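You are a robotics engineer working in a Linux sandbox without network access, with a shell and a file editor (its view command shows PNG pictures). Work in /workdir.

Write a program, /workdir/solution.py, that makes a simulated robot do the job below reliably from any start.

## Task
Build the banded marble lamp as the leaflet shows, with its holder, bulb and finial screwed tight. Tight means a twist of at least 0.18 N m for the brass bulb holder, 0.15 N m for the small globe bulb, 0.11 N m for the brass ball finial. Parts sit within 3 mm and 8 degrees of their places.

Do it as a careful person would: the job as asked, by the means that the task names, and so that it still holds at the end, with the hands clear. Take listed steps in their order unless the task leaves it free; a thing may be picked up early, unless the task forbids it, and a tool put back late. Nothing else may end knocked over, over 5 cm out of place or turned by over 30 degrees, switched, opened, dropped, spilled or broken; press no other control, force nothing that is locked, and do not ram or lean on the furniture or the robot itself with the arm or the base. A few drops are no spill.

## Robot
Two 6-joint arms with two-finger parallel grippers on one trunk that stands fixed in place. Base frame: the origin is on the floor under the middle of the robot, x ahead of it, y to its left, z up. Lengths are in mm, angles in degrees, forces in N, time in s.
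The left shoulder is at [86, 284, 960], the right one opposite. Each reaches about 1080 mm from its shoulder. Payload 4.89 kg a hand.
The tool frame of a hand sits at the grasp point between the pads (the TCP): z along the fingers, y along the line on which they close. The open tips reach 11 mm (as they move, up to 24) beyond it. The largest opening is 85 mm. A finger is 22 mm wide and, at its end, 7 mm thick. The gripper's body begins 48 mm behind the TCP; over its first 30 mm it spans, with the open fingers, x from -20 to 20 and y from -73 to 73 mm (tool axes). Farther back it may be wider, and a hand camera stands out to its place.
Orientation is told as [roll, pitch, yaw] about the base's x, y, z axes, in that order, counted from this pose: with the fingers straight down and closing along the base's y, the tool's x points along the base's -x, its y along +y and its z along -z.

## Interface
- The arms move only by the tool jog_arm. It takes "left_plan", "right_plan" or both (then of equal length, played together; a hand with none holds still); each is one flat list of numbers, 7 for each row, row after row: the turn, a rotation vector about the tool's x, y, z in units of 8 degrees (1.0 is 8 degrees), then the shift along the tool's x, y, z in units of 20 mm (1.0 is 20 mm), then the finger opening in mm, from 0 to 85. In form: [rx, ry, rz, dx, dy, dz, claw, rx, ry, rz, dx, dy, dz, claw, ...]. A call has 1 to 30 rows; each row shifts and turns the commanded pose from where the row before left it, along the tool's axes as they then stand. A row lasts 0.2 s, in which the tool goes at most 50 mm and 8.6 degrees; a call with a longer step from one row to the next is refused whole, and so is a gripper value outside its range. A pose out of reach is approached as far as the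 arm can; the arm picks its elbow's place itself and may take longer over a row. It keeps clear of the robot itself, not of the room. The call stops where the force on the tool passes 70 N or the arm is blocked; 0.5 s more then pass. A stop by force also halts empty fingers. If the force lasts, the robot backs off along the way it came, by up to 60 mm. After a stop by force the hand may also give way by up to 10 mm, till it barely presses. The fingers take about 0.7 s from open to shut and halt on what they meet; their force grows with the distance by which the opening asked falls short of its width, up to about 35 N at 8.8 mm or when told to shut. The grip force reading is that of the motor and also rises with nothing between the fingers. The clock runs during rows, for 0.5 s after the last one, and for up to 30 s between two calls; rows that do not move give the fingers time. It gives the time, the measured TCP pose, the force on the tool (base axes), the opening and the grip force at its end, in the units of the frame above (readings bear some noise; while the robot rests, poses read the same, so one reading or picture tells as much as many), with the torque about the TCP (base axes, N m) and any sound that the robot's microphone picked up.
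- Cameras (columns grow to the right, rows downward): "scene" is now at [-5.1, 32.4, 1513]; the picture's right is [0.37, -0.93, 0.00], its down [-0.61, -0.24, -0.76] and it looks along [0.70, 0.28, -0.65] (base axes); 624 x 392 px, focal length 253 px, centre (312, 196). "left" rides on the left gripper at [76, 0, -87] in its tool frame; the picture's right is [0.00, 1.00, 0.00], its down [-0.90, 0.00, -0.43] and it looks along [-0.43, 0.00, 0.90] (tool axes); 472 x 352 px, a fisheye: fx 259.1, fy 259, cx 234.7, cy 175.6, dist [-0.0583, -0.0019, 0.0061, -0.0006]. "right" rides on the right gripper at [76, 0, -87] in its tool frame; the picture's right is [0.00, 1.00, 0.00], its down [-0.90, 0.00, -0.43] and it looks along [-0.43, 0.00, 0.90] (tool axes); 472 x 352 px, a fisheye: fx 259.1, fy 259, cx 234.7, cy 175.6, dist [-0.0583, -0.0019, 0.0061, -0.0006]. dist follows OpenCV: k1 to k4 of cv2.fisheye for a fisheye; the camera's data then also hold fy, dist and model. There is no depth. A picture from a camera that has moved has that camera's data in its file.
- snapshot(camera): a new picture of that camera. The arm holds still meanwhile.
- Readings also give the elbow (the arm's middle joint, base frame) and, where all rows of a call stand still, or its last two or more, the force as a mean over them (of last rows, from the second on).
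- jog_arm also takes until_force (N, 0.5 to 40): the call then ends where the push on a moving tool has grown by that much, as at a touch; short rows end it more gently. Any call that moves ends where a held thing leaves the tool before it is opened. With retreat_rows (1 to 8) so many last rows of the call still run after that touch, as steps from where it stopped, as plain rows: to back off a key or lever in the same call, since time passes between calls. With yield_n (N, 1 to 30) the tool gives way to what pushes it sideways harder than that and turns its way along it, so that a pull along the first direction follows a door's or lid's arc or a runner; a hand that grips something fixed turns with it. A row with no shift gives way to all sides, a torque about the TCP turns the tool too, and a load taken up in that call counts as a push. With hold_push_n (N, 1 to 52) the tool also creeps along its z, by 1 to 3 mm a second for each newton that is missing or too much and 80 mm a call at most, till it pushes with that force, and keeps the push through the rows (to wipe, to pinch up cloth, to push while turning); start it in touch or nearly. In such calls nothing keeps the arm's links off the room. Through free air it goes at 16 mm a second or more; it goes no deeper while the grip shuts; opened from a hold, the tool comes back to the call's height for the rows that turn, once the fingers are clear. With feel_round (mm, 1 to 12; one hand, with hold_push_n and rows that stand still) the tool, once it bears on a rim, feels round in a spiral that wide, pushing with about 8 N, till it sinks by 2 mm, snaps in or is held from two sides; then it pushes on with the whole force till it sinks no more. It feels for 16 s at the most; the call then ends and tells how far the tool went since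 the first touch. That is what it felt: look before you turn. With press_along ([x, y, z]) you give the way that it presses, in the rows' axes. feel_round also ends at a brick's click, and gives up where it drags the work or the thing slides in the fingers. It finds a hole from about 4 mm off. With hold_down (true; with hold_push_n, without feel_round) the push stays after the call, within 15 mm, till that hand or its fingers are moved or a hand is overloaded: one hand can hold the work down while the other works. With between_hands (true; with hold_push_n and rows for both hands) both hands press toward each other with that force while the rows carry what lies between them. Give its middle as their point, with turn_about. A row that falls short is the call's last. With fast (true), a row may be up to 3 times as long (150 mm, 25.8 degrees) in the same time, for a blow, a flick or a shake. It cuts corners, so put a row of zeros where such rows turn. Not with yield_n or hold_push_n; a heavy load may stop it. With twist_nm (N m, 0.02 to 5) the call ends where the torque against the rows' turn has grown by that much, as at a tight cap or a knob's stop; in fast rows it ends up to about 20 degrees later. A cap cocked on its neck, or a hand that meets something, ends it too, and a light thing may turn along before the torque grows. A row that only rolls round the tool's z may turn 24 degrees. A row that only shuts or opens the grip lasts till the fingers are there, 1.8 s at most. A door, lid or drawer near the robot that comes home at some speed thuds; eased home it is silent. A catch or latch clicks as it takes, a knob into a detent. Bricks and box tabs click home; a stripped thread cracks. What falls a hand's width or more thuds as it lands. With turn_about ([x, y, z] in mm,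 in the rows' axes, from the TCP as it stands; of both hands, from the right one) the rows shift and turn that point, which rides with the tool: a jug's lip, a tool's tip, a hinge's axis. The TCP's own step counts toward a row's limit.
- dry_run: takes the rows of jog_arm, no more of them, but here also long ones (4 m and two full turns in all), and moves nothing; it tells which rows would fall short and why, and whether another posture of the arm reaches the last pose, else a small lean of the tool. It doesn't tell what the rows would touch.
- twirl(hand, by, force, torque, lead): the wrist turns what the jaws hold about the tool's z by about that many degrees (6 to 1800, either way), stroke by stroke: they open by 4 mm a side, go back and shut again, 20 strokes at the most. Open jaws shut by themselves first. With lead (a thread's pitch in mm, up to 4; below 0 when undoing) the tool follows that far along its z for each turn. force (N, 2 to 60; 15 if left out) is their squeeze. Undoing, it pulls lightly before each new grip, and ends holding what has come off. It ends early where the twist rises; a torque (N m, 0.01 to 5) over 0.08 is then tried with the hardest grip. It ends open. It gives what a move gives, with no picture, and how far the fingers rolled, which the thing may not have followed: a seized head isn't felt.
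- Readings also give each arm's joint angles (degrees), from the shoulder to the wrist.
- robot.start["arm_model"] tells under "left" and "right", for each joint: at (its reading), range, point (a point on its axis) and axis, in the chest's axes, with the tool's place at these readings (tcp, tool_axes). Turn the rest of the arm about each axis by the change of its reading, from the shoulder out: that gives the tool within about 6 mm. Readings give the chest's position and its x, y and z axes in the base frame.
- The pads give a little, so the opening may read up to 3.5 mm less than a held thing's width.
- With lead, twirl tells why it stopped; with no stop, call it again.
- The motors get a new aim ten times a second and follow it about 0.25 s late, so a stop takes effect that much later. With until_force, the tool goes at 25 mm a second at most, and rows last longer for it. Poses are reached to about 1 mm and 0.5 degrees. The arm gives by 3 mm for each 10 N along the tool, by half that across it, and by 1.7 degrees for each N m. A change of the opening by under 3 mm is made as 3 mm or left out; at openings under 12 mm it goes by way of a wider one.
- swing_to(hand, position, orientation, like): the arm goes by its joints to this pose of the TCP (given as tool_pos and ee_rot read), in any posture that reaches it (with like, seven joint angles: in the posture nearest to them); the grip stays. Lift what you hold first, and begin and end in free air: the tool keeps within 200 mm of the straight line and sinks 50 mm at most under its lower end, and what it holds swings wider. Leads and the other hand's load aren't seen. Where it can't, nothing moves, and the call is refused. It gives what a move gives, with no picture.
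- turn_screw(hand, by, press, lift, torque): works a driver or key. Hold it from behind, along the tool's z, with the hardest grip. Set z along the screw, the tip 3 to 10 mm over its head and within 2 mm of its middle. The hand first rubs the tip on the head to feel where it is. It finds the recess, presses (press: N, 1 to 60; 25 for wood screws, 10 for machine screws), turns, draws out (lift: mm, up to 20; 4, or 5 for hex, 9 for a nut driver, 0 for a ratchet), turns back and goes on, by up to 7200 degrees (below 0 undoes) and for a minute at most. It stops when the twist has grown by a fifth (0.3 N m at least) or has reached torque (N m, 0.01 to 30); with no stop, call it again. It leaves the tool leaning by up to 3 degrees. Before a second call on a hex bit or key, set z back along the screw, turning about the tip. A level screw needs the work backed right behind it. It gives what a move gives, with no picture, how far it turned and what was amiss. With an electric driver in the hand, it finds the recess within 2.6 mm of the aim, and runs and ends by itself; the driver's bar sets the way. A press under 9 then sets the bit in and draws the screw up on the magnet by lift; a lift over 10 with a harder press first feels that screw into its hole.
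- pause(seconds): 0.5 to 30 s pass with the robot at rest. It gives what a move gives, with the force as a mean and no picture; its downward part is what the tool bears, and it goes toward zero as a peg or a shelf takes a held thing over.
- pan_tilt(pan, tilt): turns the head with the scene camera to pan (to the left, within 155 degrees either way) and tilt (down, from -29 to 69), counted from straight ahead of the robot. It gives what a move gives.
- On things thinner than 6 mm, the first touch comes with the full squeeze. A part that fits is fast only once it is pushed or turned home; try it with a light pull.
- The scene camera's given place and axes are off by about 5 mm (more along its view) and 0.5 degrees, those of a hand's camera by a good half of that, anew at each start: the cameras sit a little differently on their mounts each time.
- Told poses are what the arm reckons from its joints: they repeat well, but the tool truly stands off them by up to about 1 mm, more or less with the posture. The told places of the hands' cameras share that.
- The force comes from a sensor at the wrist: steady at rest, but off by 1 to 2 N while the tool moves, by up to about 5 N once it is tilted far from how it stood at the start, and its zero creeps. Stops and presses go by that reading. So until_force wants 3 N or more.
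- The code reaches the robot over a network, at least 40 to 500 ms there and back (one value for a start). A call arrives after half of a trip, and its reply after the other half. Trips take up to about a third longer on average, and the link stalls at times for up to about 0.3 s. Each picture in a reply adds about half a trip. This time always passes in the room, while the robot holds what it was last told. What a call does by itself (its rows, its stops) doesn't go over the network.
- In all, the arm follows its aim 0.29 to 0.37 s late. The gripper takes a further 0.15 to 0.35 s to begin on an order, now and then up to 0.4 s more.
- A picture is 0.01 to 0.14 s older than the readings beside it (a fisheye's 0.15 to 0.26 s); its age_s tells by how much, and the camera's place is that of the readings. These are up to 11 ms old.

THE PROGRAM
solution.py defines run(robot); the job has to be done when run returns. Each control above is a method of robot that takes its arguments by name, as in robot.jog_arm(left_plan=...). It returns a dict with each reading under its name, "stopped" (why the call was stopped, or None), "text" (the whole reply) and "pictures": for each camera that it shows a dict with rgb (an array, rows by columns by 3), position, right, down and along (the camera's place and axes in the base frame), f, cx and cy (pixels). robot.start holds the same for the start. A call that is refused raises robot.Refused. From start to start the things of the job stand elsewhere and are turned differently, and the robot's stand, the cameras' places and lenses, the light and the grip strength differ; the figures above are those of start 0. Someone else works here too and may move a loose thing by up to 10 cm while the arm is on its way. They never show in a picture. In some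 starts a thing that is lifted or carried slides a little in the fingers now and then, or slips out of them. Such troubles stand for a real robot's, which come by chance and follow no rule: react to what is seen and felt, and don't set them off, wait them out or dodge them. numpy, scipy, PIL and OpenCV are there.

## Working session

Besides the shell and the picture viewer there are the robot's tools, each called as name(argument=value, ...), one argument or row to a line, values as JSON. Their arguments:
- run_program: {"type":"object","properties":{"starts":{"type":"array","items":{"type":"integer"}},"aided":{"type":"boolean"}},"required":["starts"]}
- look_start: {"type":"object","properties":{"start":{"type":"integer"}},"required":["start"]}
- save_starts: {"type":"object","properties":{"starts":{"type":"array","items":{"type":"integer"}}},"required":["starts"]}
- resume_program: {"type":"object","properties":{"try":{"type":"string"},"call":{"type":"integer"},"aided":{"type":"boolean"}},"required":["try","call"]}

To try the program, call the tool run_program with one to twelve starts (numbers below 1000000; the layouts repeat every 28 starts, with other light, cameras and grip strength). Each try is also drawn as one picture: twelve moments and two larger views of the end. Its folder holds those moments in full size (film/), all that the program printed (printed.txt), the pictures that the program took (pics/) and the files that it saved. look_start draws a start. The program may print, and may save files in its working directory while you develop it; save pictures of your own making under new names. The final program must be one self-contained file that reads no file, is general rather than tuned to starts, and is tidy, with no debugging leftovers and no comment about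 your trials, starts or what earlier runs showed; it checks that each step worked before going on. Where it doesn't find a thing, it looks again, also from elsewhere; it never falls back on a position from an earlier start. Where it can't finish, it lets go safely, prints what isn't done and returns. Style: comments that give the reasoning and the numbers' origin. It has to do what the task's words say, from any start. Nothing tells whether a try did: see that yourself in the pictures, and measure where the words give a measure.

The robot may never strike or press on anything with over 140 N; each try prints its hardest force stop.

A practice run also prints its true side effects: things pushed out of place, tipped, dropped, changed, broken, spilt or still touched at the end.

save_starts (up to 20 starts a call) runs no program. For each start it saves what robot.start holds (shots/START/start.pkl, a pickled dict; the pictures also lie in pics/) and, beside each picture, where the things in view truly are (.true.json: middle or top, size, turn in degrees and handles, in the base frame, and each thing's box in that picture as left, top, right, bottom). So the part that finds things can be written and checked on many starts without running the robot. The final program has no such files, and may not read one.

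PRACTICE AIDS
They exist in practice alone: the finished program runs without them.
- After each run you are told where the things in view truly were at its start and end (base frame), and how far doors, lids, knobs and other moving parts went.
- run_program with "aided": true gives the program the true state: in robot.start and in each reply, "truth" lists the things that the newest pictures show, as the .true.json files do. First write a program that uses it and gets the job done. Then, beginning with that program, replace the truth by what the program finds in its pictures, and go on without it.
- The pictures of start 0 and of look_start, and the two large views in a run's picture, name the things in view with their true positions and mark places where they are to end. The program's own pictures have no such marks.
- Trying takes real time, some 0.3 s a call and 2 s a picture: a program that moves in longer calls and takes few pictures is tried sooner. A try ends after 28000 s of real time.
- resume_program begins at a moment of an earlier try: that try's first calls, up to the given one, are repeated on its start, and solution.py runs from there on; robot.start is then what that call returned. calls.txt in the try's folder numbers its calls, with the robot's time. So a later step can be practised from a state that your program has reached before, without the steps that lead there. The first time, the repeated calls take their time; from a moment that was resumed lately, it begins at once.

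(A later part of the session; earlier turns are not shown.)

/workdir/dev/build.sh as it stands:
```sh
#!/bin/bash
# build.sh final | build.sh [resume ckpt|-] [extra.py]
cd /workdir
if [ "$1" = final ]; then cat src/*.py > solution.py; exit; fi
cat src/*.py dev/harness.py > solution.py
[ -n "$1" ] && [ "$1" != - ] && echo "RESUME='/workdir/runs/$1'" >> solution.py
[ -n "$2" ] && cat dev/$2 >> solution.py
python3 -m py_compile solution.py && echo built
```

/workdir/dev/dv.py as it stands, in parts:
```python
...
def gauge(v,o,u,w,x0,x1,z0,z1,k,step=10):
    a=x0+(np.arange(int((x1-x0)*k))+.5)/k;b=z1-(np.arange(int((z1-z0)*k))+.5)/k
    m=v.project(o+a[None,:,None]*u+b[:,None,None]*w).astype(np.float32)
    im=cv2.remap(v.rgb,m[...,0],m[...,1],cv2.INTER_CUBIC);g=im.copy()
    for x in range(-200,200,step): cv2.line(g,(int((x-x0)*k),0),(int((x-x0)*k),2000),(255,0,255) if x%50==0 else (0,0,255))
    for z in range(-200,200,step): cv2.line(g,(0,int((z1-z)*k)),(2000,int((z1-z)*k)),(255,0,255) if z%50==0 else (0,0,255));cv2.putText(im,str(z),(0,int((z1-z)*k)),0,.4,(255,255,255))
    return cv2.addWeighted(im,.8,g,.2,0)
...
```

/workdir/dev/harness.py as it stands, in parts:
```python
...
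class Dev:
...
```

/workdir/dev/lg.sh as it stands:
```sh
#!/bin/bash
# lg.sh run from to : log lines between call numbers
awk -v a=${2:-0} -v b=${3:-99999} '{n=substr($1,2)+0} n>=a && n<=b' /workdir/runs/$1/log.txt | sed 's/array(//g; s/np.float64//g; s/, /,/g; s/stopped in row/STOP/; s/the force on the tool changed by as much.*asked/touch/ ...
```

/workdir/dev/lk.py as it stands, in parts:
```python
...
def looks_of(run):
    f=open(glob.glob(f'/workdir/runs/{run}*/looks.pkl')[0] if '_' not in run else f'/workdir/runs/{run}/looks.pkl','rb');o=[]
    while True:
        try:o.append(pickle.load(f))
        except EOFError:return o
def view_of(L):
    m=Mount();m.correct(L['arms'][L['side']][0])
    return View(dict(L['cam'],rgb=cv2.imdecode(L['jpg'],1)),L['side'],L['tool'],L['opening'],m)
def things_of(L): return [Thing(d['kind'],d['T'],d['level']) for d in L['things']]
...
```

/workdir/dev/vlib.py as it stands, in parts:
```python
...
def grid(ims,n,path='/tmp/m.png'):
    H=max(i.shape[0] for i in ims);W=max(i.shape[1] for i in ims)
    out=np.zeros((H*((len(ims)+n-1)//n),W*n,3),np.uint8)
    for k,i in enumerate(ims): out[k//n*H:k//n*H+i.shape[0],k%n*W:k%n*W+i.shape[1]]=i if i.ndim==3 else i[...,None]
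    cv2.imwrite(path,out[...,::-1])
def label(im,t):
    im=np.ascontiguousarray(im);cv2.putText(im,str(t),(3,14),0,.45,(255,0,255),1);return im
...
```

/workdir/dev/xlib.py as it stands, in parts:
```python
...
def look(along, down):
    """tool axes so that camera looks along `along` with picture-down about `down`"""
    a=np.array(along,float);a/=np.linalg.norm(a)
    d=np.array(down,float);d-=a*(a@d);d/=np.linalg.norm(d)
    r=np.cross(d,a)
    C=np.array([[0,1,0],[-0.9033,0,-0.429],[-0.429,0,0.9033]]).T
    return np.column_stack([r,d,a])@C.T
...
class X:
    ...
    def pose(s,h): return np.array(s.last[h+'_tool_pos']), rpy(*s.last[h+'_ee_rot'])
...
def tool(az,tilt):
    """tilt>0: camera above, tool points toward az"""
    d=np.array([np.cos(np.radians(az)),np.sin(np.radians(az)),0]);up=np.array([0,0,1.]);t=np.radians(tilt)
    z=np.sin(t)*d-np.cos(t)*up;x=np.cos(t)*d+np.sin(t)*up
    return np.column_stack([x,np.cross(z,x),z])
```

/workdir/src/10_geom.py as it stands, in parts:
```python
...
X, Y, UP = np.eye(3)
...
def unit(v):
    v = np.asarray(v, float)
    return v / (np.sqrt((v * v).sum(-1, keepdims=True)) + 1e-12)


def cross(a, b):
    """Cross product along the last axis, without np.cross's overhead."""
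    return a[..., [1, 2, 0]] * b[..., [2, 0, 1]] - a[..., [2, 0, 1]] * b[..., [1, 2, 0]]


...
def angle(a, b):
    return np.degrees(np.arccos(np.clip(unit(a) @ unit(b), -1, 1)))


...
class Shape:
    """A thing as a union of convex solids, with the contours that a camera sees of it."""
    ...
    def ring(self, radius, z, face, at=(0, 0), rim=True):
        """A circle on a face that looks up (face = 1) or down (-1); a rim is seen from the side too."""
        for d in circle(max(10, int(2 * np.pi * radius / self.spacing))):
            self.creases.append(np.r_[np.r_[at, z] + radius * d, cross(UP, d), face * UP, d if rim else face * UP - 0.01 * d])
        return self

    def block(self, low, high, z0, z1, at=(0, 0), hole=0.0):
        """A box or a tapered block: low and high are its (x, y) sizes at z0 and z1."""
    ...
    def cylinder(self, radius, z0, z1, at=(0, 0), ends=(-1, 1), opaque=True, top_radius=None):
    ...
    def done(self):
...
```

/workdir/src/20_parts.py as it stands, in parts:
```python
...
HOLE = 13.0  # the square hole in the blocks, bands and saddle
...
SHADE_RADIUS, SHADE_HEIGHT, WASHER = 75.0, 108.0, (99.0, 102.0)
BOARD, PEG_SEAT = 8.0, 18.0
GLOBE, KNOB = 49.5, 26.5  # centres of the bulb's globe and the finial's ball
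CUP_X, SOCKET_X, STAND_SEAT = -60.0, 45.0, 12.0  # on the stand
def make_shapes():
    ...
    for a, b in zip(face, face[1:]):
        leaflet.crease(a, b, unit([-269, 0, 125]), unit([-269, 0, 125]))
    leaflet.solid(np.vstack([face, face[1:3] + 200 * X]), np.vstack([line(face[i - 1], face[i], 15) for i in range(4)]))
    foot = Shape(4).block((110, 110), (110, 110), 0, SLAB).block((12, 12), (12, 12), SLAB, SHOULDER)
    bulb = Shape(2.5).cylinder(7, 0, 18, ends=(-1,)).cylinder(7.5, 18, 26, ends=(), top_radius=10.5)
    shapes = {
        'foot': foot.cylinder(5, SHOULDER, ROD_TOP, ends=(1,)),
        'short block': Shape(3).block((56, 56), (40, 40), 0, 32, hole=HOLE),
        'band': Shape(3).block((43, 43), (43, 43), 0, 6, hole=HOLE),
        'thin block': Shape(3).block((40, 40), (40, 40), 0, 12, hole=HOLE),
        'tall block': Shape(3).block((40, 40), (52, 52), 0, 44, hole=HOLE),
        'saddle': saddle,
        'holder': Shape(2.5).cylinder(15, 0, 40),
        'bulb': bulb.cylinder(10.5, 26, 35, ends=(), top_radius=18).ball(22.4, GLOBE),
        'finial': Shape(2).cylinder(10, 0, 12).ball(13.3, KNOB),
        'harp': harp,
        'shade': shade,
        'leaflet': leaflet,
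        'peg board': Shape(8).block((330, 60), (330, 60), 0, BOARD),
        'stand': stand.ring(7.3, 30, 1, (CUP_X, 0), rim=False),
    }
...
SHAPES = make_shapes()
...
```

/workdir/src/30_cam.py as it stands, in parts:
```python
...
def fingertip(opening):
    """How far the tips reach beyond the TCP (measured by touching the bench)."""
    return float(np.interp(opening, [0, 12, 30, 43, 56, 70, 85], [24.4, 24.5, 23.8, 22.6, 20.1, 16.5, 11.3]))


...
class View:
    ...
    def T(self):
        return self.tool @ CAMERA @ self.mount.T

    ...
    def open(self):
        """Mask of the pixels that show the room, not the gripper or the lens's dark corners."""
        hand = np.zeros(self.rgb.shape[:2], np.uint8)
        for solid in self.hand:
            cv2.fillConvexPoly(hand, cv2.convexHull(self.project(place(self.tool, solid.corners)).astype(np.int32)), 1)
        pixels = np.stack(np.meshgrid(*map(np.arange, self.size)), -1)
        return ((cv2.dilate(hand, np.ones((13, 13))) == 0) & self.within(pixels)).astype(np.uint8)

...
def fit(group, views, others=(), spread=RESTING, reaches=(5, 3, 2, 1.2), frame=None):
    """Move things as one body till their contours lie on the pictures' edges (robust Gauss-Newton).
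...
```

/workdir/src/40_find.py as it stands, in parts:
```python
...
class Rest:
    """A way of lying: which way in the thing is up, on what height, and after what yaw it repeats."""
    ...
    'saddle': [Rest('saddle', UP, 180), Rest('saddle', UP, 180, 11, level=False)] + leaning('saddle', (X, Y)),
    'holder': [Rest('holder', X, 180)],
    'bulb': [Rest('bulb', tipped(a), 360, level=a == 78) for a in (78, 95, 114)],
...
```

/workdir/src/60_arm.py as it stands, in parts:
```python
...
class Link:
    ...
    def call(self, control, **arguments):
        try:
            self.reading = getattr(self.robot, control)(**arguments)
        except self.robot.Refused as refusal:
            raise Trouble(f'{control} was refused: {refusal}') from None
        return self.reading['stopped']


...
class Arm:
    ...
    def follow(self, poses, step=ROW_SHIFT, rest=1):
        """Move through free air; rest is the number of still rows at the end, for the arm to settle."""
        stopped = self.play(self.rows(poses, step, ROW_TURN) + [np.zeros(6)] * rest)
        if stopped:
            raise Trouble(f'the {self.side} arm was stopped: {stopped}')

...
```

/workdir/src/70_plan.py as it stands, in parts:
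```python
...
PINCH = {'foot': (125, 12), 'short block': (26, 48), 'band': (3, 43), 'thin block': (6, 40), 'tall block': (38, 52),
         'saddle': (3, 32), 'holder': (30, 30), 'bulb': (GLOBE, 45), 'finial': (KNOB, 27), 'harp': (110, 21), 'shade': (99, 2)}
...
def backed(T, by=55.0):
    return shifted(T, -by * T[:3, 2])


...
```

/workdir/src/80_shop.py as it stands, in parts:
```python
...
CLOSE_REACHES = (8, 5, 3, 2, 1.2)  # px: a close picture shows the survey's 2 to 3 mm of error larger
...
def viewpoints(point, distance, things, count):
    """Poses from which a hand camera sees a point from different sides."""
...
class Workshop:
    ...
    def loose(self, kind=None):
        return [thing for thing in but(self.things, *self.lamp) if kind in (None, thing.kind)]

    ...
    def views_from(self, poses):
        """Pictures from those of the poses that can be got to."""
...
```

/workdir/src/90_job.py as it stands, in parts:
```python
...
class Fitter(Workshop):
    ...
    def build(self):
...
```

resume_program(
  try="011_start0",
  call=226,
  aided=true,
)

```text
start 0: the program ran to its end; ended at 793 s after 24 calls; force stops 0; side effects: none; picture: runs/012_start0/film.png
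truly, at the start (base frame, mm): marble lamp foot middle [953.0, 3.0, 821.0], turned -90.0 degrees; short marble block middle [904.0, 267.0, 756.0], turned -154.0 degrees; brass band middle [657.0, 520.0, 761.0], turned -91.0 degrees; thin marble block middle [823.0, 638.0, 746.0], turned -10.0 degrees; brass band middle [656.0, 445.0, 761.0], turned -91.0 degrees; thin marble block middle [742.0, 193.0, 746.0], turned 26.0 degrees; brass band middle [655.0, 370.0, 761.0], turned -91.0 degrees; tall marble block middle [912.0, 435.0, 762.0], turned 153.0 degrees; harp saddle middle [770.0, 358.0, 752.0], turned 90.0 degrees; brass lamp harp middle [680.0, -182.0, 817.0], turned -85.0 degrees; small lampshade middle [853.0, -196.0, 794.0], turned 110.0 degrees; brass bulb holder middle [671.0, 26.0, 755.0], turned 39.0 degrees; small globe bulb middle [799.0, -14.0, 759.0], turned -83.0 degrees; brass ball finial middle [839.0, 190.0, 752.0], turned 123.0 degrees; oak parts stand middle [675.0, -137.0, 755.0], turned -85.0 degrees; oak peg board middle [655.0, 395.0, 751.0], turned -91.0 degrees
truly, at the end (base frame, mm): marble lamp foot middle [709.0, 60.0, 821.0], turned -89.0 degrees; short marble block middle [709.0, 60.0, 782.0], turned -179.0 degrees; brass band middle [709.0, 60.0, 837.0], turned 91.0 degrees; brass band middle [709.0, 60.0, 801.0], turned 1.0 degrees; brass band middle [709.0, 61.0, 819.0], turned 91.0 degrees; tall marble block middle [709.0, 60.0, 862.0], turned 91.0 degrees; harp saddle middle [709.0, 60.0, 896.0], turned 1.0 degrees; brass lamp harp middle [680.0, -182.0, 817.0], turned -84.0 degrees; small lampshade middle [853.0, -196.0, 794.0], turned 110.0 degrees; brass bulb holder middle [709.0, 60.0, 910.0], turned 85.0 degrees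; small globe bulb middle [667.0, -79.0, 788.0], turned 159.0 degrees; brass ball finial middle [839.0, 190.0, 752.0], turned 123.0 degrees; oak parts stand middle [674.0, -138.0, 755.0], turned -84.0 degrees; oak peg board middle [655.0, 395.0, 751.0], turned -91.0 degrees
^^^^^^^^^^^^^^^^^^^^^^^^^^^^^^
  File "solution.py", line 1714, in attach
    self.screw(arm, step)
    ~~~~~~~~~~^^^^^^^^^^^
  File "solution.py", line 1929, in screw
    raise SystemExit
SystemExit

lamp 9 792s cpu 2
```

```bash
cd /workdir/dev; ./lg.sh 012_start0 226 260 700 | grep -v "^ *$" | head -60; tail -25 ../runs/012_start0/calls.txt | cut -c1-300
```

```text
[226 0s] CKPT 9 holder cpu 1
[226 0s] PICK holder right lean 0 w 30 [ 718.7 -349.1  760. ]
[227 616s]     jog_a l 22  [500.7,501.0,1099.5] [0.0,-0.1,-0.2] F [0.1,0.6,-1.0] T [-0.09,0.0,0.0] w 45.6  
[228 621s]     jog_a r 18  [718.1,-349.1,839.2] [0.1,0.1,-68.7] F [-0.2,-1.8,-0.1] T [0.27,-0.04,0.01] w 44.4  
[229 621s]     look
[229 621s]   confirm holder 1 moved [-0.9  0.2 -0. ] [-0.  -0.   3.6] sup 0.71 err [-0.2  1.1 -0. ] tilt 0/0 yaw -5.2 
[230 623s]     jog_a r 3  [718.0,-349.2,810.3] [-0.2,-0.3,-65.1] F [-0.2,-1.2,0.3] T [0.2,-0.07,0.01] w 44.4  
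[231 625s]     jog_a r 6 {'until_force': 5.0} [717.7,-348.6,784.2] [-0.2,0.2,-65.1] F [-0.4,-1.1,0.4] T [0.16,-0.08,0.01] w 44.4  
[232 628s]     jog_a r 3  [717.8,-348.6,784.2] [0.0,0.2,-65.5] F [-0.2,-1.5,0.4] T [0.19,-0.05,0.03] w 29.6  
[233 630s]     jog_a r 5 {'until_force': 25} [717.7,-348.6,806.3] [0.0,0.2,-65.5] F [0.0,-1.2,-1.4] T [0.19,-0.03,-0.01] w 29.6  
[234 631s]     jog_a r 4  [717.3,-348.5,839.3] [0.0,0.2,-65.6] F [-0.4,-1.4,-1.2] T [0.2,-0.08,-0.01] w 29.6  
[234 631s] MATE holder
[235 638s]     jog_a r 29  [727.8,73.0,965.9] [-0.2,0.0,31.3] F [-0.1,-1.2,-0.6] T [0.16,-0.04,0.01] w 29.6  
[236 638s]     look
[236 638s]   held moved [ 1.9  1.  -2.5] [ 0.6 -1.1  0. ] sup 0.61 0.77 err [ 1.   1.1 -2.8] tilt 1/0 yaw -5.7
[236 638s]   confirm foot 9 moved [ 0.2 -0.2 -0. ] [ 0.  -0.  -0.1] sup 0.68 err [-0.3  0.3  0.5] tilt 0/0 yaw -0.0 err [-0.3  0.2 -0. ] tilt 0/0 yaw -0.0
[237 640s]     jog_a r 3  [706.9,59.7,967.4] [0.5,1.0,31.3] F [0.2,-1.1,-1.0] T [0.17,0.01,0.02] w 29.6  
[238 642s]     jog_a r 2  [707.1,59.1,957.8] [0.0,1.0,30.8] F [-0.1,-1.0,-0.1] T [0.15,-0.02,0.01] w 29.6  
[239 643s]     jog_a r 2  [706.8,59.2,954.2] [0.1,1.6,30.8] F [-0.6,-0.6,-0.6] T [0.09,-0.11,0.03] w 29.6  
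[240 645s]     jog_a r 3 {'until_force': 5.0} [707.4,59.4,946.0] [0.0,1.4,30.8] F [1.0,-0.6,-0.4] T [0.22,-0.19,0.0] w 29.6 STOP 3 (right hand): touch
[240 645s]   reached 159.27402857216043
[241 675s]     twirl r 0 {'hand': 'right','by': 360,'force': 15,'torque': 0.27,'lead': 1.5} [709.5,60.5,945.3] [-0.4,2.1,30.6] F [-0.2,-1.3,-0.1] T [0.21,-0.06,0.0] w 45.2  {'fingers rolled': 360.0,'strokes': 4}
[241 675s] time_s: 675.1 | left_tool_pos: [500.6,501.0,1099.5] | left_ee_rot: [0.0,-0.1,-0.2] | left_contact_force: [-0.4,1.6,-0.7] | left_mean force: [-0.52,1.48,-0.74] | left_torque: [-0.23,-0.09,0.01] | left_grip_width: 45.6 | left_gripper_force: 0.2 | left_joint angles: [-27.8,-8.5,0.0,104.2,95.8,90.0,-28.0] | left_elbow: [7.9,385.2,1379.9] | right_tool_pos: [709.5,60.5,945.3] | right_ee_rot: [-0.4,2.1,30.6] | right_contact_force: [-0.2,-1.3,-0.1] | right_mean force: [-0.33,-1.36,-0.07] | right_torque: [0.21,-0.06,0.0] | right_grip_width: 45.2 | right_gripper_force: 0.1 | right_joint angles: [27.1,48.3,0
[242 675s]     look
[243 705s]     twirl r 0 {'hand': 'right','by': 360,'force': 15,'torque': 0.27,'lead': 1.5} [709.5,60.7,944.2] [-0.5,2.1,30.9] F [-0.6,-1.5,-0.1] T [0.24,-0.09,0.02] w 44.4  {'fingers rolled': 360.0,'strokes': 4}
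[243 705s] time_s: 705.4 | left_tool_pos: [500.6,501.0,1099.5] | left_ee_rot: [0.0,-0.1,-0.2] | left_contact_force: [-0.3,1.4,-0.3] | left_mean force: [-0.35,1.28,-0.44] | left_torque: [-0.23,-0.07,0.0] | left_grip_width: 45.6 | left_gripper_force: 0.0 | left_joint angles: [-27.8,-8.5,0.0,104.2,95.8,90.0,-28.0] | left_elbow: [7.9,385.2,1379.9] | right_tool_pos: [709.5,60.7,944.2] | right_ee_rot: [-0.5,2.1,30.9] | right_contact_force: [-0.6,-1.5,-0.1] | right_mean force: [-0.45,-1.36,-0.04] | right_torque: [0.24,-0.09,0.02] | right_grip_width: 44.4 | right_gripper_force: 0.1 | right_joint angles: [27.2,48.4,0
[244 705s]     look
[245 736s]     twirl r 0 {'hand': 'right','by': 360,'force': 15,'torque': 0.27,'lead': 1.5} [709.9,61.1,942.4] [-0.7,2.0,30.5] F [-0.5,-1.3,0.2] T [0.2,-0.09,0.01] w 44.4  {'fingers rolled': 360.0,'strokes': 4}
[245 736s] time_s: 735.6 | left_tool_pos: [500.6,501.0,1099.5] | left_ee_rot: [0.0,-0.1,-0.2] | left_contact_force: [-0.3,0.8,-0.1] | left_mean force: [-0.44,0.85,-0.31] | left_torque: [-0.14,-0.07,0.0] | left_grip_width: 45.6 | left_gripper_force: 0.0 | left_joint angles: [-27.8,-8.5,0.0,104.2,95.8,90.0,-28.0] | left_elbow: [7.9,385.2,1379.9] | right_tool_pos: [709.9,61.1,942.4] | right_ee_rot: [-0.7,2.0,30.5] | right_contact_force: [-0.5,-1.3,0.2] | right_mean force: [-0.39,-1.41,0.12] | right_torque: [0.2,-0.09,0.01] | right_grip_width: 44.4 | right_gripper_force: 0.0 | right_joint angles: [27.2,48.5,0.0,
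[246 736s]     look
[247 766s]     twirl r 0 {'hand': 'right','by': 360,'force': 15,'torque': 0.27,'lead': 1.5} [709.2,60.9,941.2] [-1.1,2.2,30.5] F [-0.5,-1.5,0.3] T [0.25,-0.1,0.0] w 44.4  {'fingers rolled': 360.0,'strokes': 4}
[247 766s] time_s: 766.1 | left_tool_pos: [500.6,501.0,1099.5] | left_ee_rot: [0.0,-0.1,-0.2] | left_contact_force: [-0.8,1.6,-0.4] | left_mean force: [-0.88,1.29,-0.44] | left_torque: [-0.23,-0.13,0.01] | left_grip_width: 45.6 | left_gripper_force: 0.1 | left_joint angles: [-27.8,-8.5,0.0,104.2,95.8,90.0,-28.0] | left_elbow: [7.9,385.2,1379.9] | right_tool_pos: [709.2,60.9,941.2] | right_ee_rot: [-1.1,2.2,30.5] | right_contact_force: [-0.5,-1.5,0.3] | right_mean force: [-0.33,-1.42,0.29] | right_torque: [0.25,-0.1,0.0] | right_grip_width: 44.4 | right_gripper_force: 0.1 | right_joint angles: [27.4,48.6,0.0,
[248 766s]     look
[249 792s]     twirl r 0 {'hand': 'right','by': 360,'force': 15,'torque': 0.27,'lead': 1.5} [709.5,61.0,940.7] [-0.4,2.3,40.8] F [-0.8,-1.0,-0.4] T [0.14,-0.14,-0.01] w 44.4 the twist at the wrist rose to the torque asked for {'fingers rolled': 152.0,'strokes': 4}
[249 792s] time_s: 792.0 | left_tool_pos: [500.6,501.0,1099.5] | left_ee_rot: [0.0,-0.1,-0.2] | left_contact_force: [-0.8,1.5,-0.6] | left_mean force: [-0.83,1.62,-0.61] | left_torque: [-0.22,-0.13,0.0] | left_grip_width: 45.6 | left_gripper_force: 0.2 | left_joint angles: [-27.8,-8.5,0.0,104.2,95.8,90.0,-28.0] | left_elbow: [7.9,385.2,1379.9] | right_tool_pos: [709.5,61.0,940.7] | right_ee_rot: [-0.4,2.3,40.8] | right_contact_force: [-0.8,-1.0,-0.4] | right_mean force: [-0.61,-1.05,-0.17] | right_torque: [0.14,-0.14,-0.01] | right_grip_width: 44.4 | right_gripper_force: 0.1 | right_joint angles: [27.3,48.6,
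[250 792s]     look
[250 792s] Traceback (most recent call last):
226 610.1 s snapshot
227 615.9 s jog_arm
228 620.9 s jog_arm
229 621.3 s snapshot
230 623.2 s jog_arm
231 625.4 s jog_arm
232 627.5 s jog_arm
233 629.5 s jog_arm
234 631.3 s jog_arm
235 638.2 s jog_arm
236 638.5 s snapshot
237 640.5 s jog_arm
238 641.9 s jog_arm
239 643.2 s jog_arm
240 644.9 s jog_arm
241 675.1 s twirl
242 675.5 s snapshot
243 705.4 s twirl
244 705.8 s snapshot
245 735.6 s twirl
246 736.0 s snapshot
247 766.1 s twirl
248 766.5 s snapshot
249 792.0 s twirl
250 792.4 s snapshot
```

```bash
cd /workdir/dev; for r in 0 12 22 3; do echo == $r; grep -h "MATE\|PUT\|held moved\|reached" ../runs/011_start$r/log.txt | cut -d']' -f2- | cut -c1-150 | tr '\n' ' ' | sed 's/MATE/\nMATE/g; s/PUT[^h]*/\nPUT /g; s/  */ /g; s/\(reached [0-9]*\..\)[0-9]*/\1/g'; echo; done
```

```text
== 0
 
PUT held moved [ 0.9 -0.6 -6.7] [0.6 1.1 0. ] sup 0.49 0.9 err [ 1.7 -0.8 -5.5] tilt 2/1 yaw 0.5 
MATE bulb held moved [ 1.7 0.2 -0.2] [ 0.9 -3.4 0.1] sup 0.6 0.76 err [ 1.9 0.5 -0.1] tilt 3/1 yaw 26.4 reached 12.4 
PUT held moved [ 0.7 0.3 -0.7] [-0.1 -0.2 -0.1] sup 0.82 0.94 err [-0. 0.5 -0.8] tilt 0/0 yaw -0.1 
MATE short block held moved [-0. -0. -0.9] [ 0. -0. 0.1] sup 0.86 0.87 err [-0.3 0.2 -0.4] tilt 0/0 yaw -0.2 reached 25.6 
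MATE band held moved [ 0.2 0.2 -3.1] [-0.1 -0. -0. ] sup 0.79 0.86 err [ 0.1 0.2 -3. ] tilt 0/1 yaw 0.4 reached 55.4 
MATE thin block held moved [ 0. -0.5 0.3] [ 0.1 -0. 0. ] sup 0.63 0.67 err [0.2 0.1 0.5] tilt 0/0 yaw 0.3 reached 64.3 
MATE band held moved [-0. -0.5 0.8] [ 0.2 -0. 0. ] sup 0.64 0.67 err [-0.2 -0.5 0.7] tilt 0/1 yaw -0.9 reached 76.7 
MATE thin block held moved [ 0.1 -0.3 -0.1] [-0. 0. -0.] sup 0.66 0.68 err [-0.1 -0.3 0.1] tilt 0/0 yaw 0.4 reached 81.7 
MATE band held moved [0.2 0.2 0.6] [-0.1 -0. -0. ] sup 0.78 0.83 err [-0.5 -0.3 0.3] tilt 0/1 yaw -0.1 reached 94.8 
MATE tall block held moved [-0.1 -0.5 -0.6] [-0.1 -0. -0. ] sup 0.7 0.79 err [-0.6 -0.2 -0.3] tilt 0/0 yaw -0.2 reached 100.0 
MATE saddle held moved [ 0.6 0. -0.4] [ 0. 0.2 -0. ] sup 0.83 0.87 err [-0.8 1. 0.1] tilt 0/0 yaw -0.1 reached 143.6 
== 12
 
PUT held moved [ 0.8 -0.5 -7.5] [ 0.5 0.9 -0. ] sup 0.51 0.88 err [ 1.6 -0.9 -5.9] tilt 1/0 yaw 0.3 
PUT held moved [ 0.1 -0.2 -1.8] [-0.4 0.1 -0.2] sup 0.72 0.79 err [ 0.8 -0. -1.4] tilt 1/1 yaw -0.6 
PUT held moved [-0.1 0.2 -1.3] [-0. 0.1 -0.1] sup 0.85 0.9 err [-0.2 0. -0.8] tilt 0/0 yaw -0.0 
PUT held moved [ 0.1 -1.1 -1.5] [ 0. -0.1 0. ] sup 0.68 0.84 err [ 0.2 0.1 -0.9] tilt 0/0 yaw -0.0 
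MATE short block held moved [0. 0.3 0.2] [ 0.2 -0. 0. ] sup 0.74 0.76 err [-0.4 1.4 0.4] tilt 0/0 yaw -0.2 reached 27.0 
MATE band held moved [-0. 0.2 -3.5] [-0.1 0. -0. ] sup 0.68 0.79 err [ 0.5 0. -3.9] tilt 0/0 yaw 0.4 reached 54.4 
MATE thin block held moved [-0. -0.4 -0.3] [-0.1 0. -0. ] sup 0.63 0.67 err [ 0.1 -0.1 -0.4] tilt 0/0 yaw -0.5 reached 63.9 
MATE band held moved [-0. 0.2 -3.1] [ 0. -0. 0.1] sup 0.62 0.68 err [ 0.2 0.4 -3.4] tilt 0/1 yaw -0.6 reached 72.8 
MATE thin block held moved [ 0. -0. -0.2] [ 0. -0. -0.] sup 0.67 0.67 err [ 0.5 0.3 -0.5] tilt 0/0 yaw 0.4 reached 81.9 
MATE band held moved [-0. 0.2 -3.2] [ 0. -0. 0.] sup 0.63 0.68 err [-0. 0.3 -3.8] tilt 0/1 yaw -0.2 reached 91.0 
PUT held moved [-1. -0.3 -1.1] [-0. 0.1 -0. ] sup 0.74 0.77 err [-0.3 -0.6 -0.9] tilt 0/0 yaw -0.2 
MATE tall block held moved [-0. -1.1 -1. ] [-0.2 0. -0. ] sup 0.56 0.76 err [ 0.5 -0.6 -0.5] tilt 0/0 yaw -0.1 reached 99.6 
MATE saddle held moved [ 0. -0.7 -1.1] [ 0.6 0. -0.1] sup 0.74 0.79 err [-0.4 -0.5 -0.9] tilt 1/1 yaw -0.5 reached 143.0 
== 22
 
MATE bulb held moved [ 0.5 -0.8 -0.2] [-3.1 -2.7 0. ] sup 0.61 0.76 err [ 1.3 -1.4 0.5] tilt 4/1 yaw 5.8 reached 12.7 
PUT held moved [ 0.1 -0.3 -1.2] [-0.7 -0. 0.1] sup 0.7 0.84 err [-0.3 0.3 -1.2] tilt 1/0 yaw 0.3 
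MATE short block held moved [-0.1 0.6 0. ] [ 0.4 -0. -0.1] sup 0.65 0.74 err [0.1 0.1 0.6] tilt 1/0 yaw 0.1 reached 25.9 
MATE band held moved [ 0.2 0.1 -3.7] [-0.3 -0. 0. ] sup 0.69 0.8 err [ 0.6 -0. -3.2] tilt 0/1 yaw -0.0 reached 54.7 
MATE thin block held moved [-0. -0.1 -0.5] [-0. 0. -0.] sup 0.67 0.67 err [-0.2 0.4 -0.6] tilt 0/0 yaw 0.2 reached 63.5 
MATE band held moved [ 0.1 -1. -3.2] [-0.1 -0. -0. ] sup 0.45 0.68 err [ 0.6 -0.4 -1. ] tilt 0/2 yaw 0.3 reached 74.7 
MATE thin block held moved [ 0.1 -1.1 -1.6] [-0.1 0. -0.1] sup 0.44 0.7 err [ 0.6 -0.1 1.3] tilt 0/0 yaw -0.5 reached 83.2 
MATE band held moved [ 0.2 0.3 -1.8] [ 0. -0. -0.] sup 0.63 0.69 err [ 0. -0.1 -1.4] tilt 0/1 yaw 0.2 reached 92.4 
MATE tall block held moved [0. 0.1 0.8] [-0.4 0. 0.1] sup 0.74 0.79 err [-0.1 -0.3 0. ] tilt 0/0 yaw 0.2 reached 100.2 
MATE saddle 
MATE saddle held moved [ 0.1 0.5 -1.2] [ 1.2 -0. -0.1] sup 0.78 0.8 err [-0.1 0.4 -1. ] tilt 1/1 yaw 0.3 reached 142.9 
== 3
 
MATE bulb held moved [ 1.5 0.3 -0.4] [ 1.2 -3.1 -0. ] sup 0.58 0.79 err [ 1.9 -0.1 -0.3] tilt 4/1 yaw -9.6 reached 12.4 
PUT held moved [-0.1 0.3 -2.3] [-0.3 -0.1 0. ] sup 0.77 0.87 err [ 0.3 1.3 -1.6] tilt 0/0 yaw 0.1 
MATE short block held moved [-0. 0.1 -1.2] [-0.2 -0. -0.1] sup 0.83 0.82 err [-0.1 0.4 -0.3] tilt 1/0 yaw 0.0 reached 25.4 
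MATE band held moved [ 0.2 -0.2 -3.2] [-0.3 -0. 0. ] sup 0.63 0.78 err [ 0.6 -0.1 -2.9] tilt 0/0 yaw 1.1 reached 55.1 
MATE thin block held moved [ 0.1 -0.4 -1. ] [-0.2 -0. -0. ] sup 0.63 0.71 err [ 0.5 -0.2 -0.5] tilt 0/0 yaw 0.2 reached 63.7 
MATE band held moved [ 0. -0.5 -0.4] [-0.1 0. -0. ] sup 0.65 0.7 err [ 0.2 0.2 -0.7] tilt 0/0 yaw 1.1 reached 75.0 
```

```bash
cd /workdir/dev; python3 lk.py 012_start0 229 236 242 250 -k 3 -b tcp:100 -c 2
```

```text
(no output)
```

View /tmp/m.png

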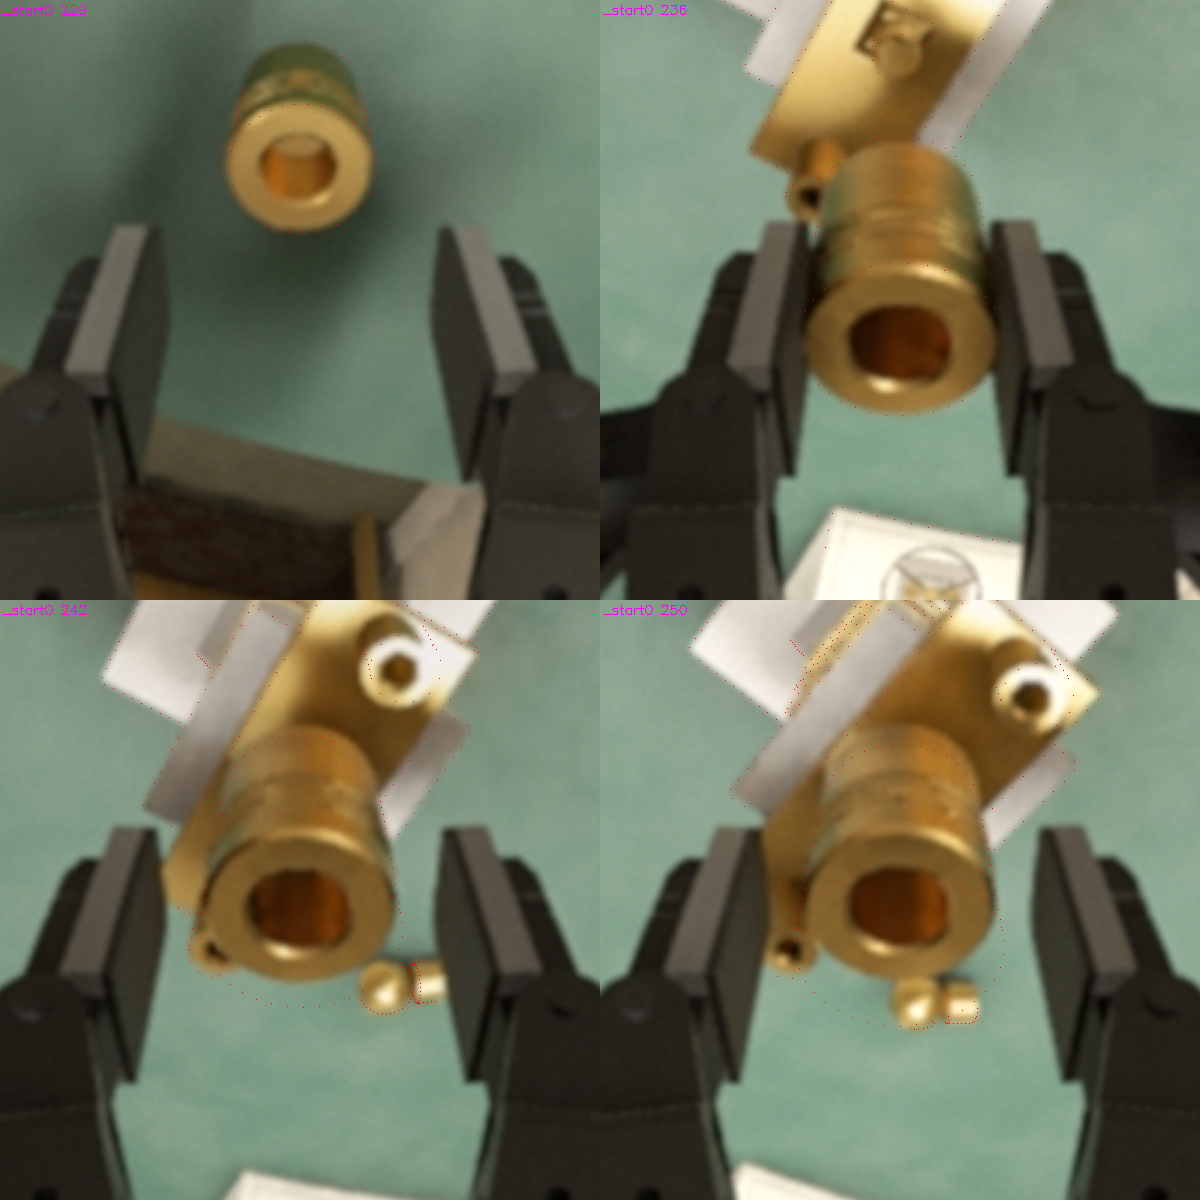

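```bash
cd /workdir/dev; cat > t23.py <<'E'
from lk import *
ims=[]
def side(v,T,r=30,z0=-8,z1=50,k=9):
    eye=v.T[:3,3];z=T[:3,2];u=unit(cross(z,eye-T[:3,3]));return gauge(v,T[:3,3],u,z,-r,r,z0,z1,k,5)
for run in ('011_start0','011_start12'):
    for L in looks_of(run):
        v=view_of(L)
        for t in things_of(L):
            if t.kind=='holder' and np.linalg.norm(t.middle-v.T[:3,3])<200 and abs(t.T[2,2])<.3: print(run,L['n']);ims.append(label(side(v,t.T),f"{run} {L['n']}"))
grid(ims[:6],3)
E
python3 t23.py
```

```text
011_start0 31
011_start0 33
011_start0 35
011_start12 31
011_start12 33
011_start12 37
```

View /tmp/m.png

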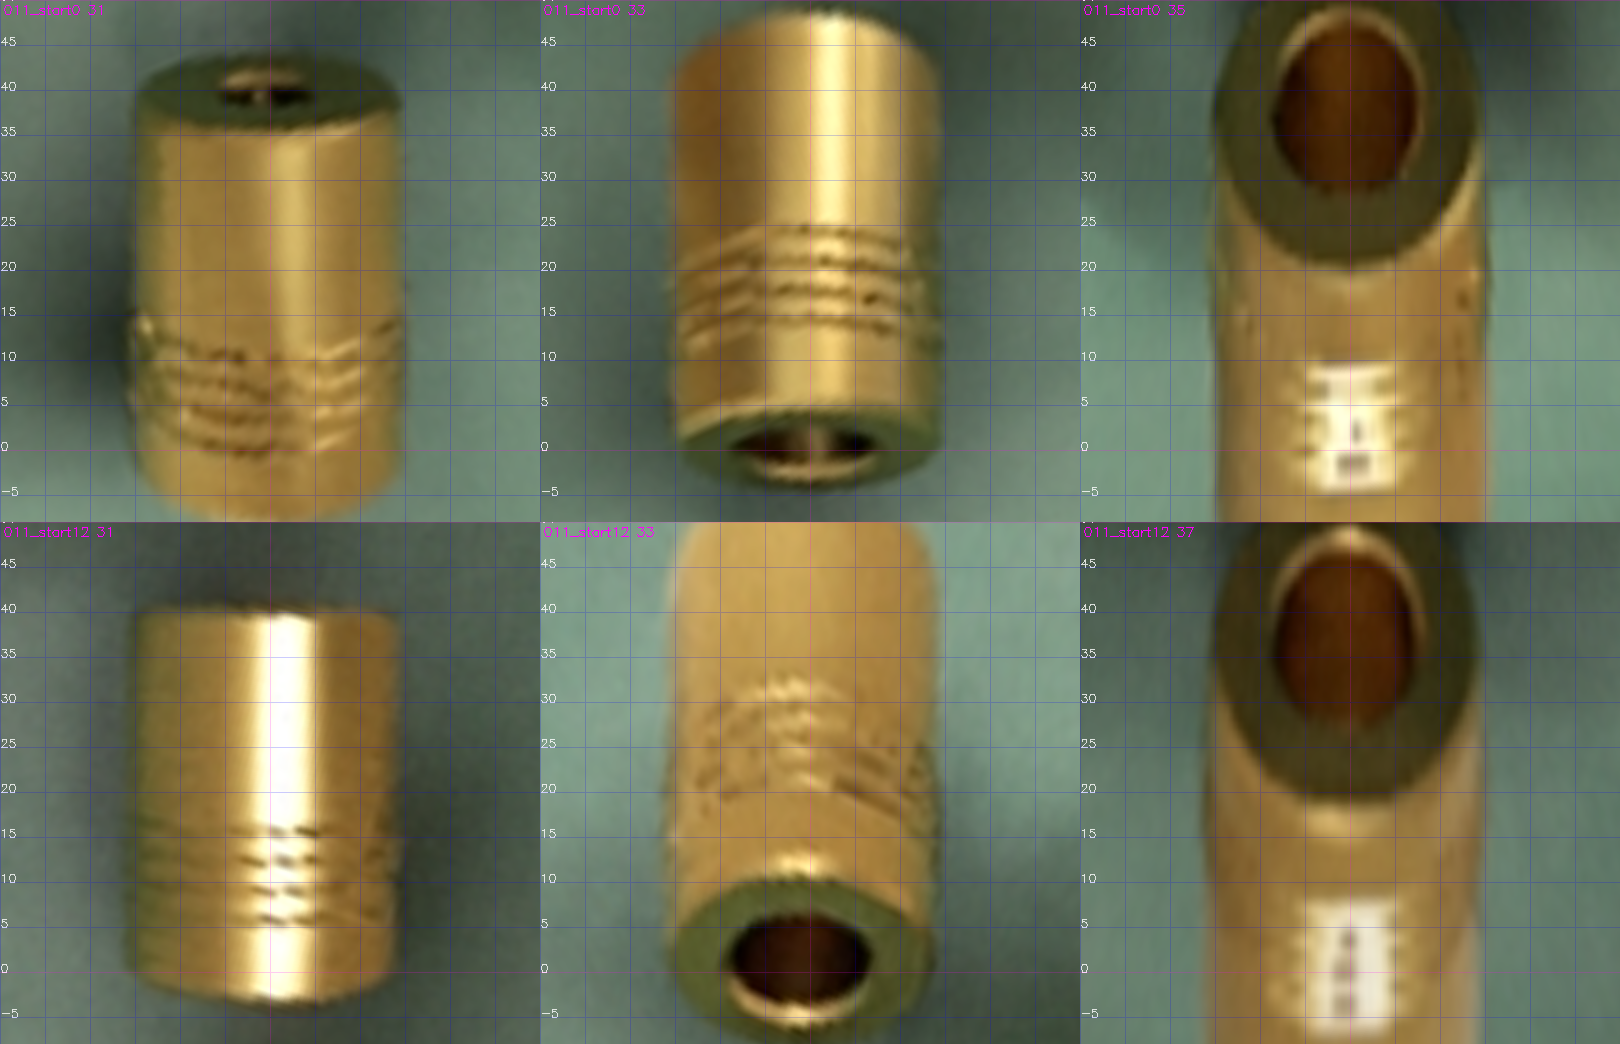

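```bash
cd /workdir/dev; cat > t24.py <<'E'
from lk import *
cases=[]
for run in sorted(glob.glob('/workdir/runs/01[1-9]_*')):
    run=run.split('/')[-1]
    for L in looks_of(run):
        e,o,i,H=L['arms'][L['side']]
        if i is not None and L['things'][i]['kind']==sys.argv[1] and L['opening']<PINCH[sys.argv[1]][1]+3: cases.append((run,L,i))
def trial(shape,name):
    SHAPES[sys.argv[1]]=shape;out=[]
    for run,L,i in cases:
        v=view_of(L);TH=things_of(L);t=TH[i];m0=t.middle;T0=t.T
        fr=v.tool@pose((fingertip(L['opening'])-10)*UP)
        sw=3 if t.kind in('bulb','finial') else .3
        s=fit([t],[v],TH,(3,.4,3,sw,max(sw,1.5),sw),CLOSE_REACHES,fr)
        d=(t.middle-m0)@v.tool[:3,:3];out.append(f'{d[0]:.1f},{d[1]:.1f},{d[2]:.1f} t{angle(t.T[:3,2],T0[:3,2]):.1f} {s:.2f}')
    print(name,' | '.join(out))
if sys.argv[1]=='holder':
    for r in (15,14.5,14.2,14):
        for h in (0,.4):
            trial(Shape(2.5).cylinder(r,h,40-h).done(),(r,h))
            trial(Shape(2.5).cylinder(r,h,40-h).ring(8,40,1,rim=False).ring(5.2,0,-1,rim=False).done(),(r,h,'rings'))
if sys.argv[1]=='band':
    for r in (43,42.5,42,41.5):
        trial(Shape(3).block((r,r),(r,r),0,6,hole=HOLE).done(),r)
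E
python3 t24.py holder; python3 t24.py band
```

```text
(15, 0) -4.6,0.1,5.1 t1.2 0.90 | -5.3,0.1,5.4 t1.0 0.88 | -2.2,-0.1,2.5 t1.2 0.77
(15, 0, 'rings') -4.6,0.1,5.1 t1.2 0.83 | -5.3,0.0,5.4 t0.8 0.82 | -2.3,-0.1,2.6 t1.1 0.77
(15, 0.4) -4.3,0.1,4.8 t1.3 0.88 | -5.0,0.1,5.1 t1.0 0.89 | -1.7,-0.1,1.7 t0.9 0.77
(15, 0.4, 'rings') -4.3,0.1,4.9 t1.2 0.84 | -5.0,0.1,5.2 t0.6 0.82 | -1.8,-0.1,1.8 t0.9 0.77
(14.5, 0) -2.5,-0.0,2.2 t1.0 0.93 | -3.1,0.0,2.5 t0.7 0.91 | -0.3,-0.0,0.1 t1.7 0.71
(14.5, 0, 'rings') -2.5,-0.0,2.3 t1.0 0.88 | -3.1,0.0,2.5 t0.8 0.85 | -1.1,-0.1,1.1 t0.3 0.72
(14.5, 0.4) -2.1,-0.0,1.9 t1.0 0.92 | -2.8,0.0,2.3 t0.6 0.90 | -0.0,-0.0,-0.5 t1.4 0.71
(14.5, 0.4, 'rings') -2.2,-0.0,2.0 t1.0 0.87 | -2.8,0.0,2.3 t0.6 0.85 | -0.3,-0.0,-0.2 t0.9 0.71
(14.2, 0) -1.2,-0.1,0.5 t0.8 0.94 | -1.8,0.0,0.7 t0.5 0.91 | -0.9,-0.1,0.6 t1.0 0.70
(14.2, 0, 'rings') -1.2,-0.1,0.5 t0.9 0.89 | -1.8,0.0,0.7 t0.7 0.87 | -0.9,-0.1,0.6 t0.9 0.69
(14.2, 0.4) -0.9,-0.1,0.3 t0.7 0.93 | -1.4,0.0,0.6 t0.2 0.92 | -0.5,-0.1,-0.2 t1.3 0.71
(14.2, 0.4, 'rings') -0.9,-0.1,0.3 t0.8 0.90 | -1.4,0.0,0.4 t0.7 0.89 | 0.4,-0.1,-1.1 t0.5 0.68
(14, 0) -0.4,-0.1,-0.7 t0.7 0.94 | -0.9,0.0,-0.4 t0.4 0.90 | -0.2,-0.1,-0.3 t0.7 0.70
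(14, 0, 'rings') -0.3,-0.1,-0.7 t0.8 0.90 | -0.8,0.0,-0.5 t0.5 0.88 | -0.1,-0.1,-0.3 t0.7 0.69
(14, 0.4) -0.0,-0.1,-0.9 t0.7 0.94 | -0.6,0.0,-0.7 t0.4 0.91 | 0.2,-0.1,-1.0 t1.1 0.71
(14, 0.4, 'rings') -0.0,-0.1,-1.0 t0.9 0.91 | -0.5,-0.0,-0.8 t0.6 0.88 | 0.3,-0.1,-1.2 t0.9 0.69
43 -2.1,-0.2,2.3 t0.1 0.86 | 0.9,0.1,-0.3 t0.2 0.67 | 0.2,-0.2,-0.7 t0.1 0.83 | -2.3,0.0,2.7 t0.1 0.79 | -2.1,0.0,2.3 t0.0 0.68 | -2.1,0.0,2.4 t0.0 0.68 | -2.4,-0.2,2.8 t0.3 0.80 | -1.2,-0.1,3.1 t0.1 0.68 | -1.4,-0.2,1.2 t0.0 0.69 | -1.8,-0.2,2.6 t0.3 0.78 | 0.1,-0.0,0.6 t0.1 0.70
42.5 -1.2,0.1,1.2 t0.0 0.86 | 1.7,0.0,-1.4 t0.1 0.68 | 1.1,-0.2,-1.7 t0.1 0.82 | -1.4,-0.0,1.5 t0.0 0.80 | -1.3,-0.0,1.2 t0.0 0.69 | -1.2,-0.0,1.2 t0.0 0.69 | -1.5,-0.2,1.7 t0.2 0.80 | -0.4,-0.1,2.1 t0.0 0.70 | -0.5,-0.2,0.1 t0.0 0.71 | -0.9,-0.2,1.6 t0.2 0.79 | 0.0,-0.3,0.4 t0.0 0.73
42 -0.3,0.2,0.0 t0.2 0.87 | 2.2,0.0,-2.2 t0.0 0.69 | -0.5,0.1,-0.7 t0.1 0.83 | -0.4,-0.0,0.4 t0.1 0.81 | -0.3,-0.0,0.1 t0.0 0.70 | -0.3,-0.0,0.0 t0.1 0.69 | -0.6,-0.2,0.6 t0.2 0.80 | 0.4,-0.0,1.0 t0.0 0.71 | 0.3,-0.1,-0.9 t0.0 0.73 | -0.1,-0.2,0.5 t0.1 0.80 | 1.0,-0.3,-0.8 t0.1 0.73
41.5 0.7,0.0,-1.2 t0.1 0.88 | 2.6,0.1,-2.9 t0.0 0.73 | 0.5,0.0,-2.0 t0.1 0.85 | 0.6,-0.0,-0.8 t0.2 0.82 | 0.6,0.0,-1.1 t0.0 0.71 | 0.7,0.0,-1.2 t0.1 0.71 | 0.5,0.0,-0.7 t0.1 0.81 | 1.2,-0.0,-0.1 t0.1 0.72 | 1.2,-0.1,-2.2 t0.1 0.76 | 1.1,-0.0,-0.8 t0.0 0.81 | 2.1,-0.1,-2.1 t0.0 0.77
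```

```bash
cd /workdir; python3 - <<'E'
p='src/20_parts.py';s=open(p).read()
s=s.replace("Shape(3).block((43, 43), (43, 43), 0, 6, hole=HOLE)","Shape(3).block((42.2, 42.2), (42.2, 42.2), 0, 6, hole=HOLE)")
s=s.replace("'holder': Shape(2.5).cylinder(15, 0, 40),","'holder': Shape(2.5).cylinder(14.2, 0, 40),")
open(p,'w').write(s)
p='src/40_find.py';s=open(p).read()
s=s.replace("'holder': [Rest('holder', X, 180)],","'holder': [Rest('holder', X, 180, RIB)],");open(p,'w').write(s)
p='src/20_parts.py';s=open(p).read()
s=s.replace("BOARD, PEG_SEAT = 8.0, 18.0","BOARD, PEG_SEAT = 8.0, 18.0\nRIB = 0.8  # the holder's ribs stand out of its body by this");open(p,'w').write(s)
E
cat > dev/x_h.py <<'E'
def MAIN(j):
    Dev.n=250;h=j.loose('holder')[0];h.T=j.lamp[0].T@pose(150*UP);j.lamp.append(h);a=j.arms['right'];a.opening=44;a.follow([backed(a.tool)],step=15)
    def screw(s,arm,step):
        pitch,torque=step.thread
        for k in range(8):
            st=s.link.call('twirl',hand=arm.side,by=270,force=15,torque=torque,lead=pitch)
            arm.held=None
            arm.look()
            if st: break
        arm.follow([backed(arm.tool)],step=15);arm.look()
        s.views_from(viewpoints(s.lamp[0].T[:3,3]+200*UP,175,s.things,2))
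        raise SystemExit
    Fitter.screw=screw
    def rec(s): raise SystemExit
    Fitter.recover=rec
    j.build()
E
dev/build.sh 011_start0/ck226.pkl x_h.py
```

```text
built
```

resume_program(
  try="012_start0",
  call=250,
  aided=true,
)

```text
start 0: the program ran to its end; ended at 795 s after 1 calls; force stops 0; side effects: none; picture: runs/013_start0/film.png
truly, at the start (base frame, mm): marble lamp foot middle [953.0, 3.0, 821.0], turned -90.0 degrees; short marble block middle [904.0, 267.0, 756.0], turned -154.0 degrees; brass band middle [657.0, 520.0, 761.0], turned -91.0 degrees; thin marble block middle [823.0, 638.0, 746.0], turned -10.0 degrees; brass band middle [656.0, 445.0, 761.0], turned -91.0 degrees; thin marble block middle [742.0, 193.0, 746.0], turned 26.0 degrees; brass band middle [655.0, 370.0, 761.0], turned -91.0 degrees; tall marble block middle [912.0, 435.0, 762.0], turned 153.0 degrees; harp saddle middle [770.0, 358.0, 752.0], turned 90.0 degrees; brass lamp harp middle [680.0, -182.0, 817.0], turned -85.0 degrees; small lampshade middle [853.0, -196.0, 794.0], turned 110.0 degrees; brass bulb holder middle [671.0, 26.0, 755.0], turned 39.0 degrees; small globe bulb middle [799.0, -14.0, 759.0], turned -83.0 degrees; brass ball finial middle [839.0, 190.0, 752.0], turned 123.0 degrees; oak parts stand middle [675.0, -137.0, 755.0], turned -85.0 degrees; oak peg board middle [655.0, 395.0, 751.0], turned -91.0 degrees
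truly, at the end (base frame, mm): marble lamp foot middle [709.0, 60.0, 821.0], turned -89.0 degrees; short marble block middle [709.0, 60.0, 782.0], turned -179.0 degrees; brass band middle [709.0, 60.0, 801.0], turned 1.0 degrees; brass band middle [709.0, 61.0, 819.0], turned 91.0 degrees; tall marble block middle [709.0, 60.0, 862.0], turned 91.0 degrees; harp saddle middle [709.0, 60.0, 896.0], turned 1.0 degrees; brass lamp harp middle [680.0, -182.0, 817.0], turned -84.0 degrees; small lampshade middle [853.0, -196.0, 794.0], turned 110.0 degrees; brass bulb holder middle [709.0, 60.0, 910.0], turned 85.0 degrees; small globe bulb middle [667.0, -79.0, 788.0], turned 159.0 degrees; brass ball finial middle [839.0, 190.0, 752.0], turned 123.0 degrees; oak parts stand middle [674.0, -138.0, 755.0], turned -84.0 degrees; oak peg board middle [655.0, 395.0, 751.0], turned -91.0 degrees
no grip on the bulb is free; looking again
^^
  File "solution.py", line 1838, in build
    self.recover()
    ~~~~~~~~~~~~^^
  File "solution.py", line 1935, in rec
    def rec(s): raise SystemExit
                ^^^^^^^^^^^^^^^^
SystemExit

lamp 10 794s cpu 1
```

```bash
cd /workdir/dev; ./lg.sh 013_start0 226 360 260 | head -70
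```

```text
[251 794s]     jog_a r 5  [710.9,62.8,995.8] [-0.4,2.3,40.8] F [-0.5,-1.2,0.1] T [0.2,-0.1,-0.01] w 44.4  
[251 794s] CKPT 10 bulb cpu 1
[251 794s] TROUBLE no grip on the bulb is free
[251 794s] Traceback (most recent call last):
```

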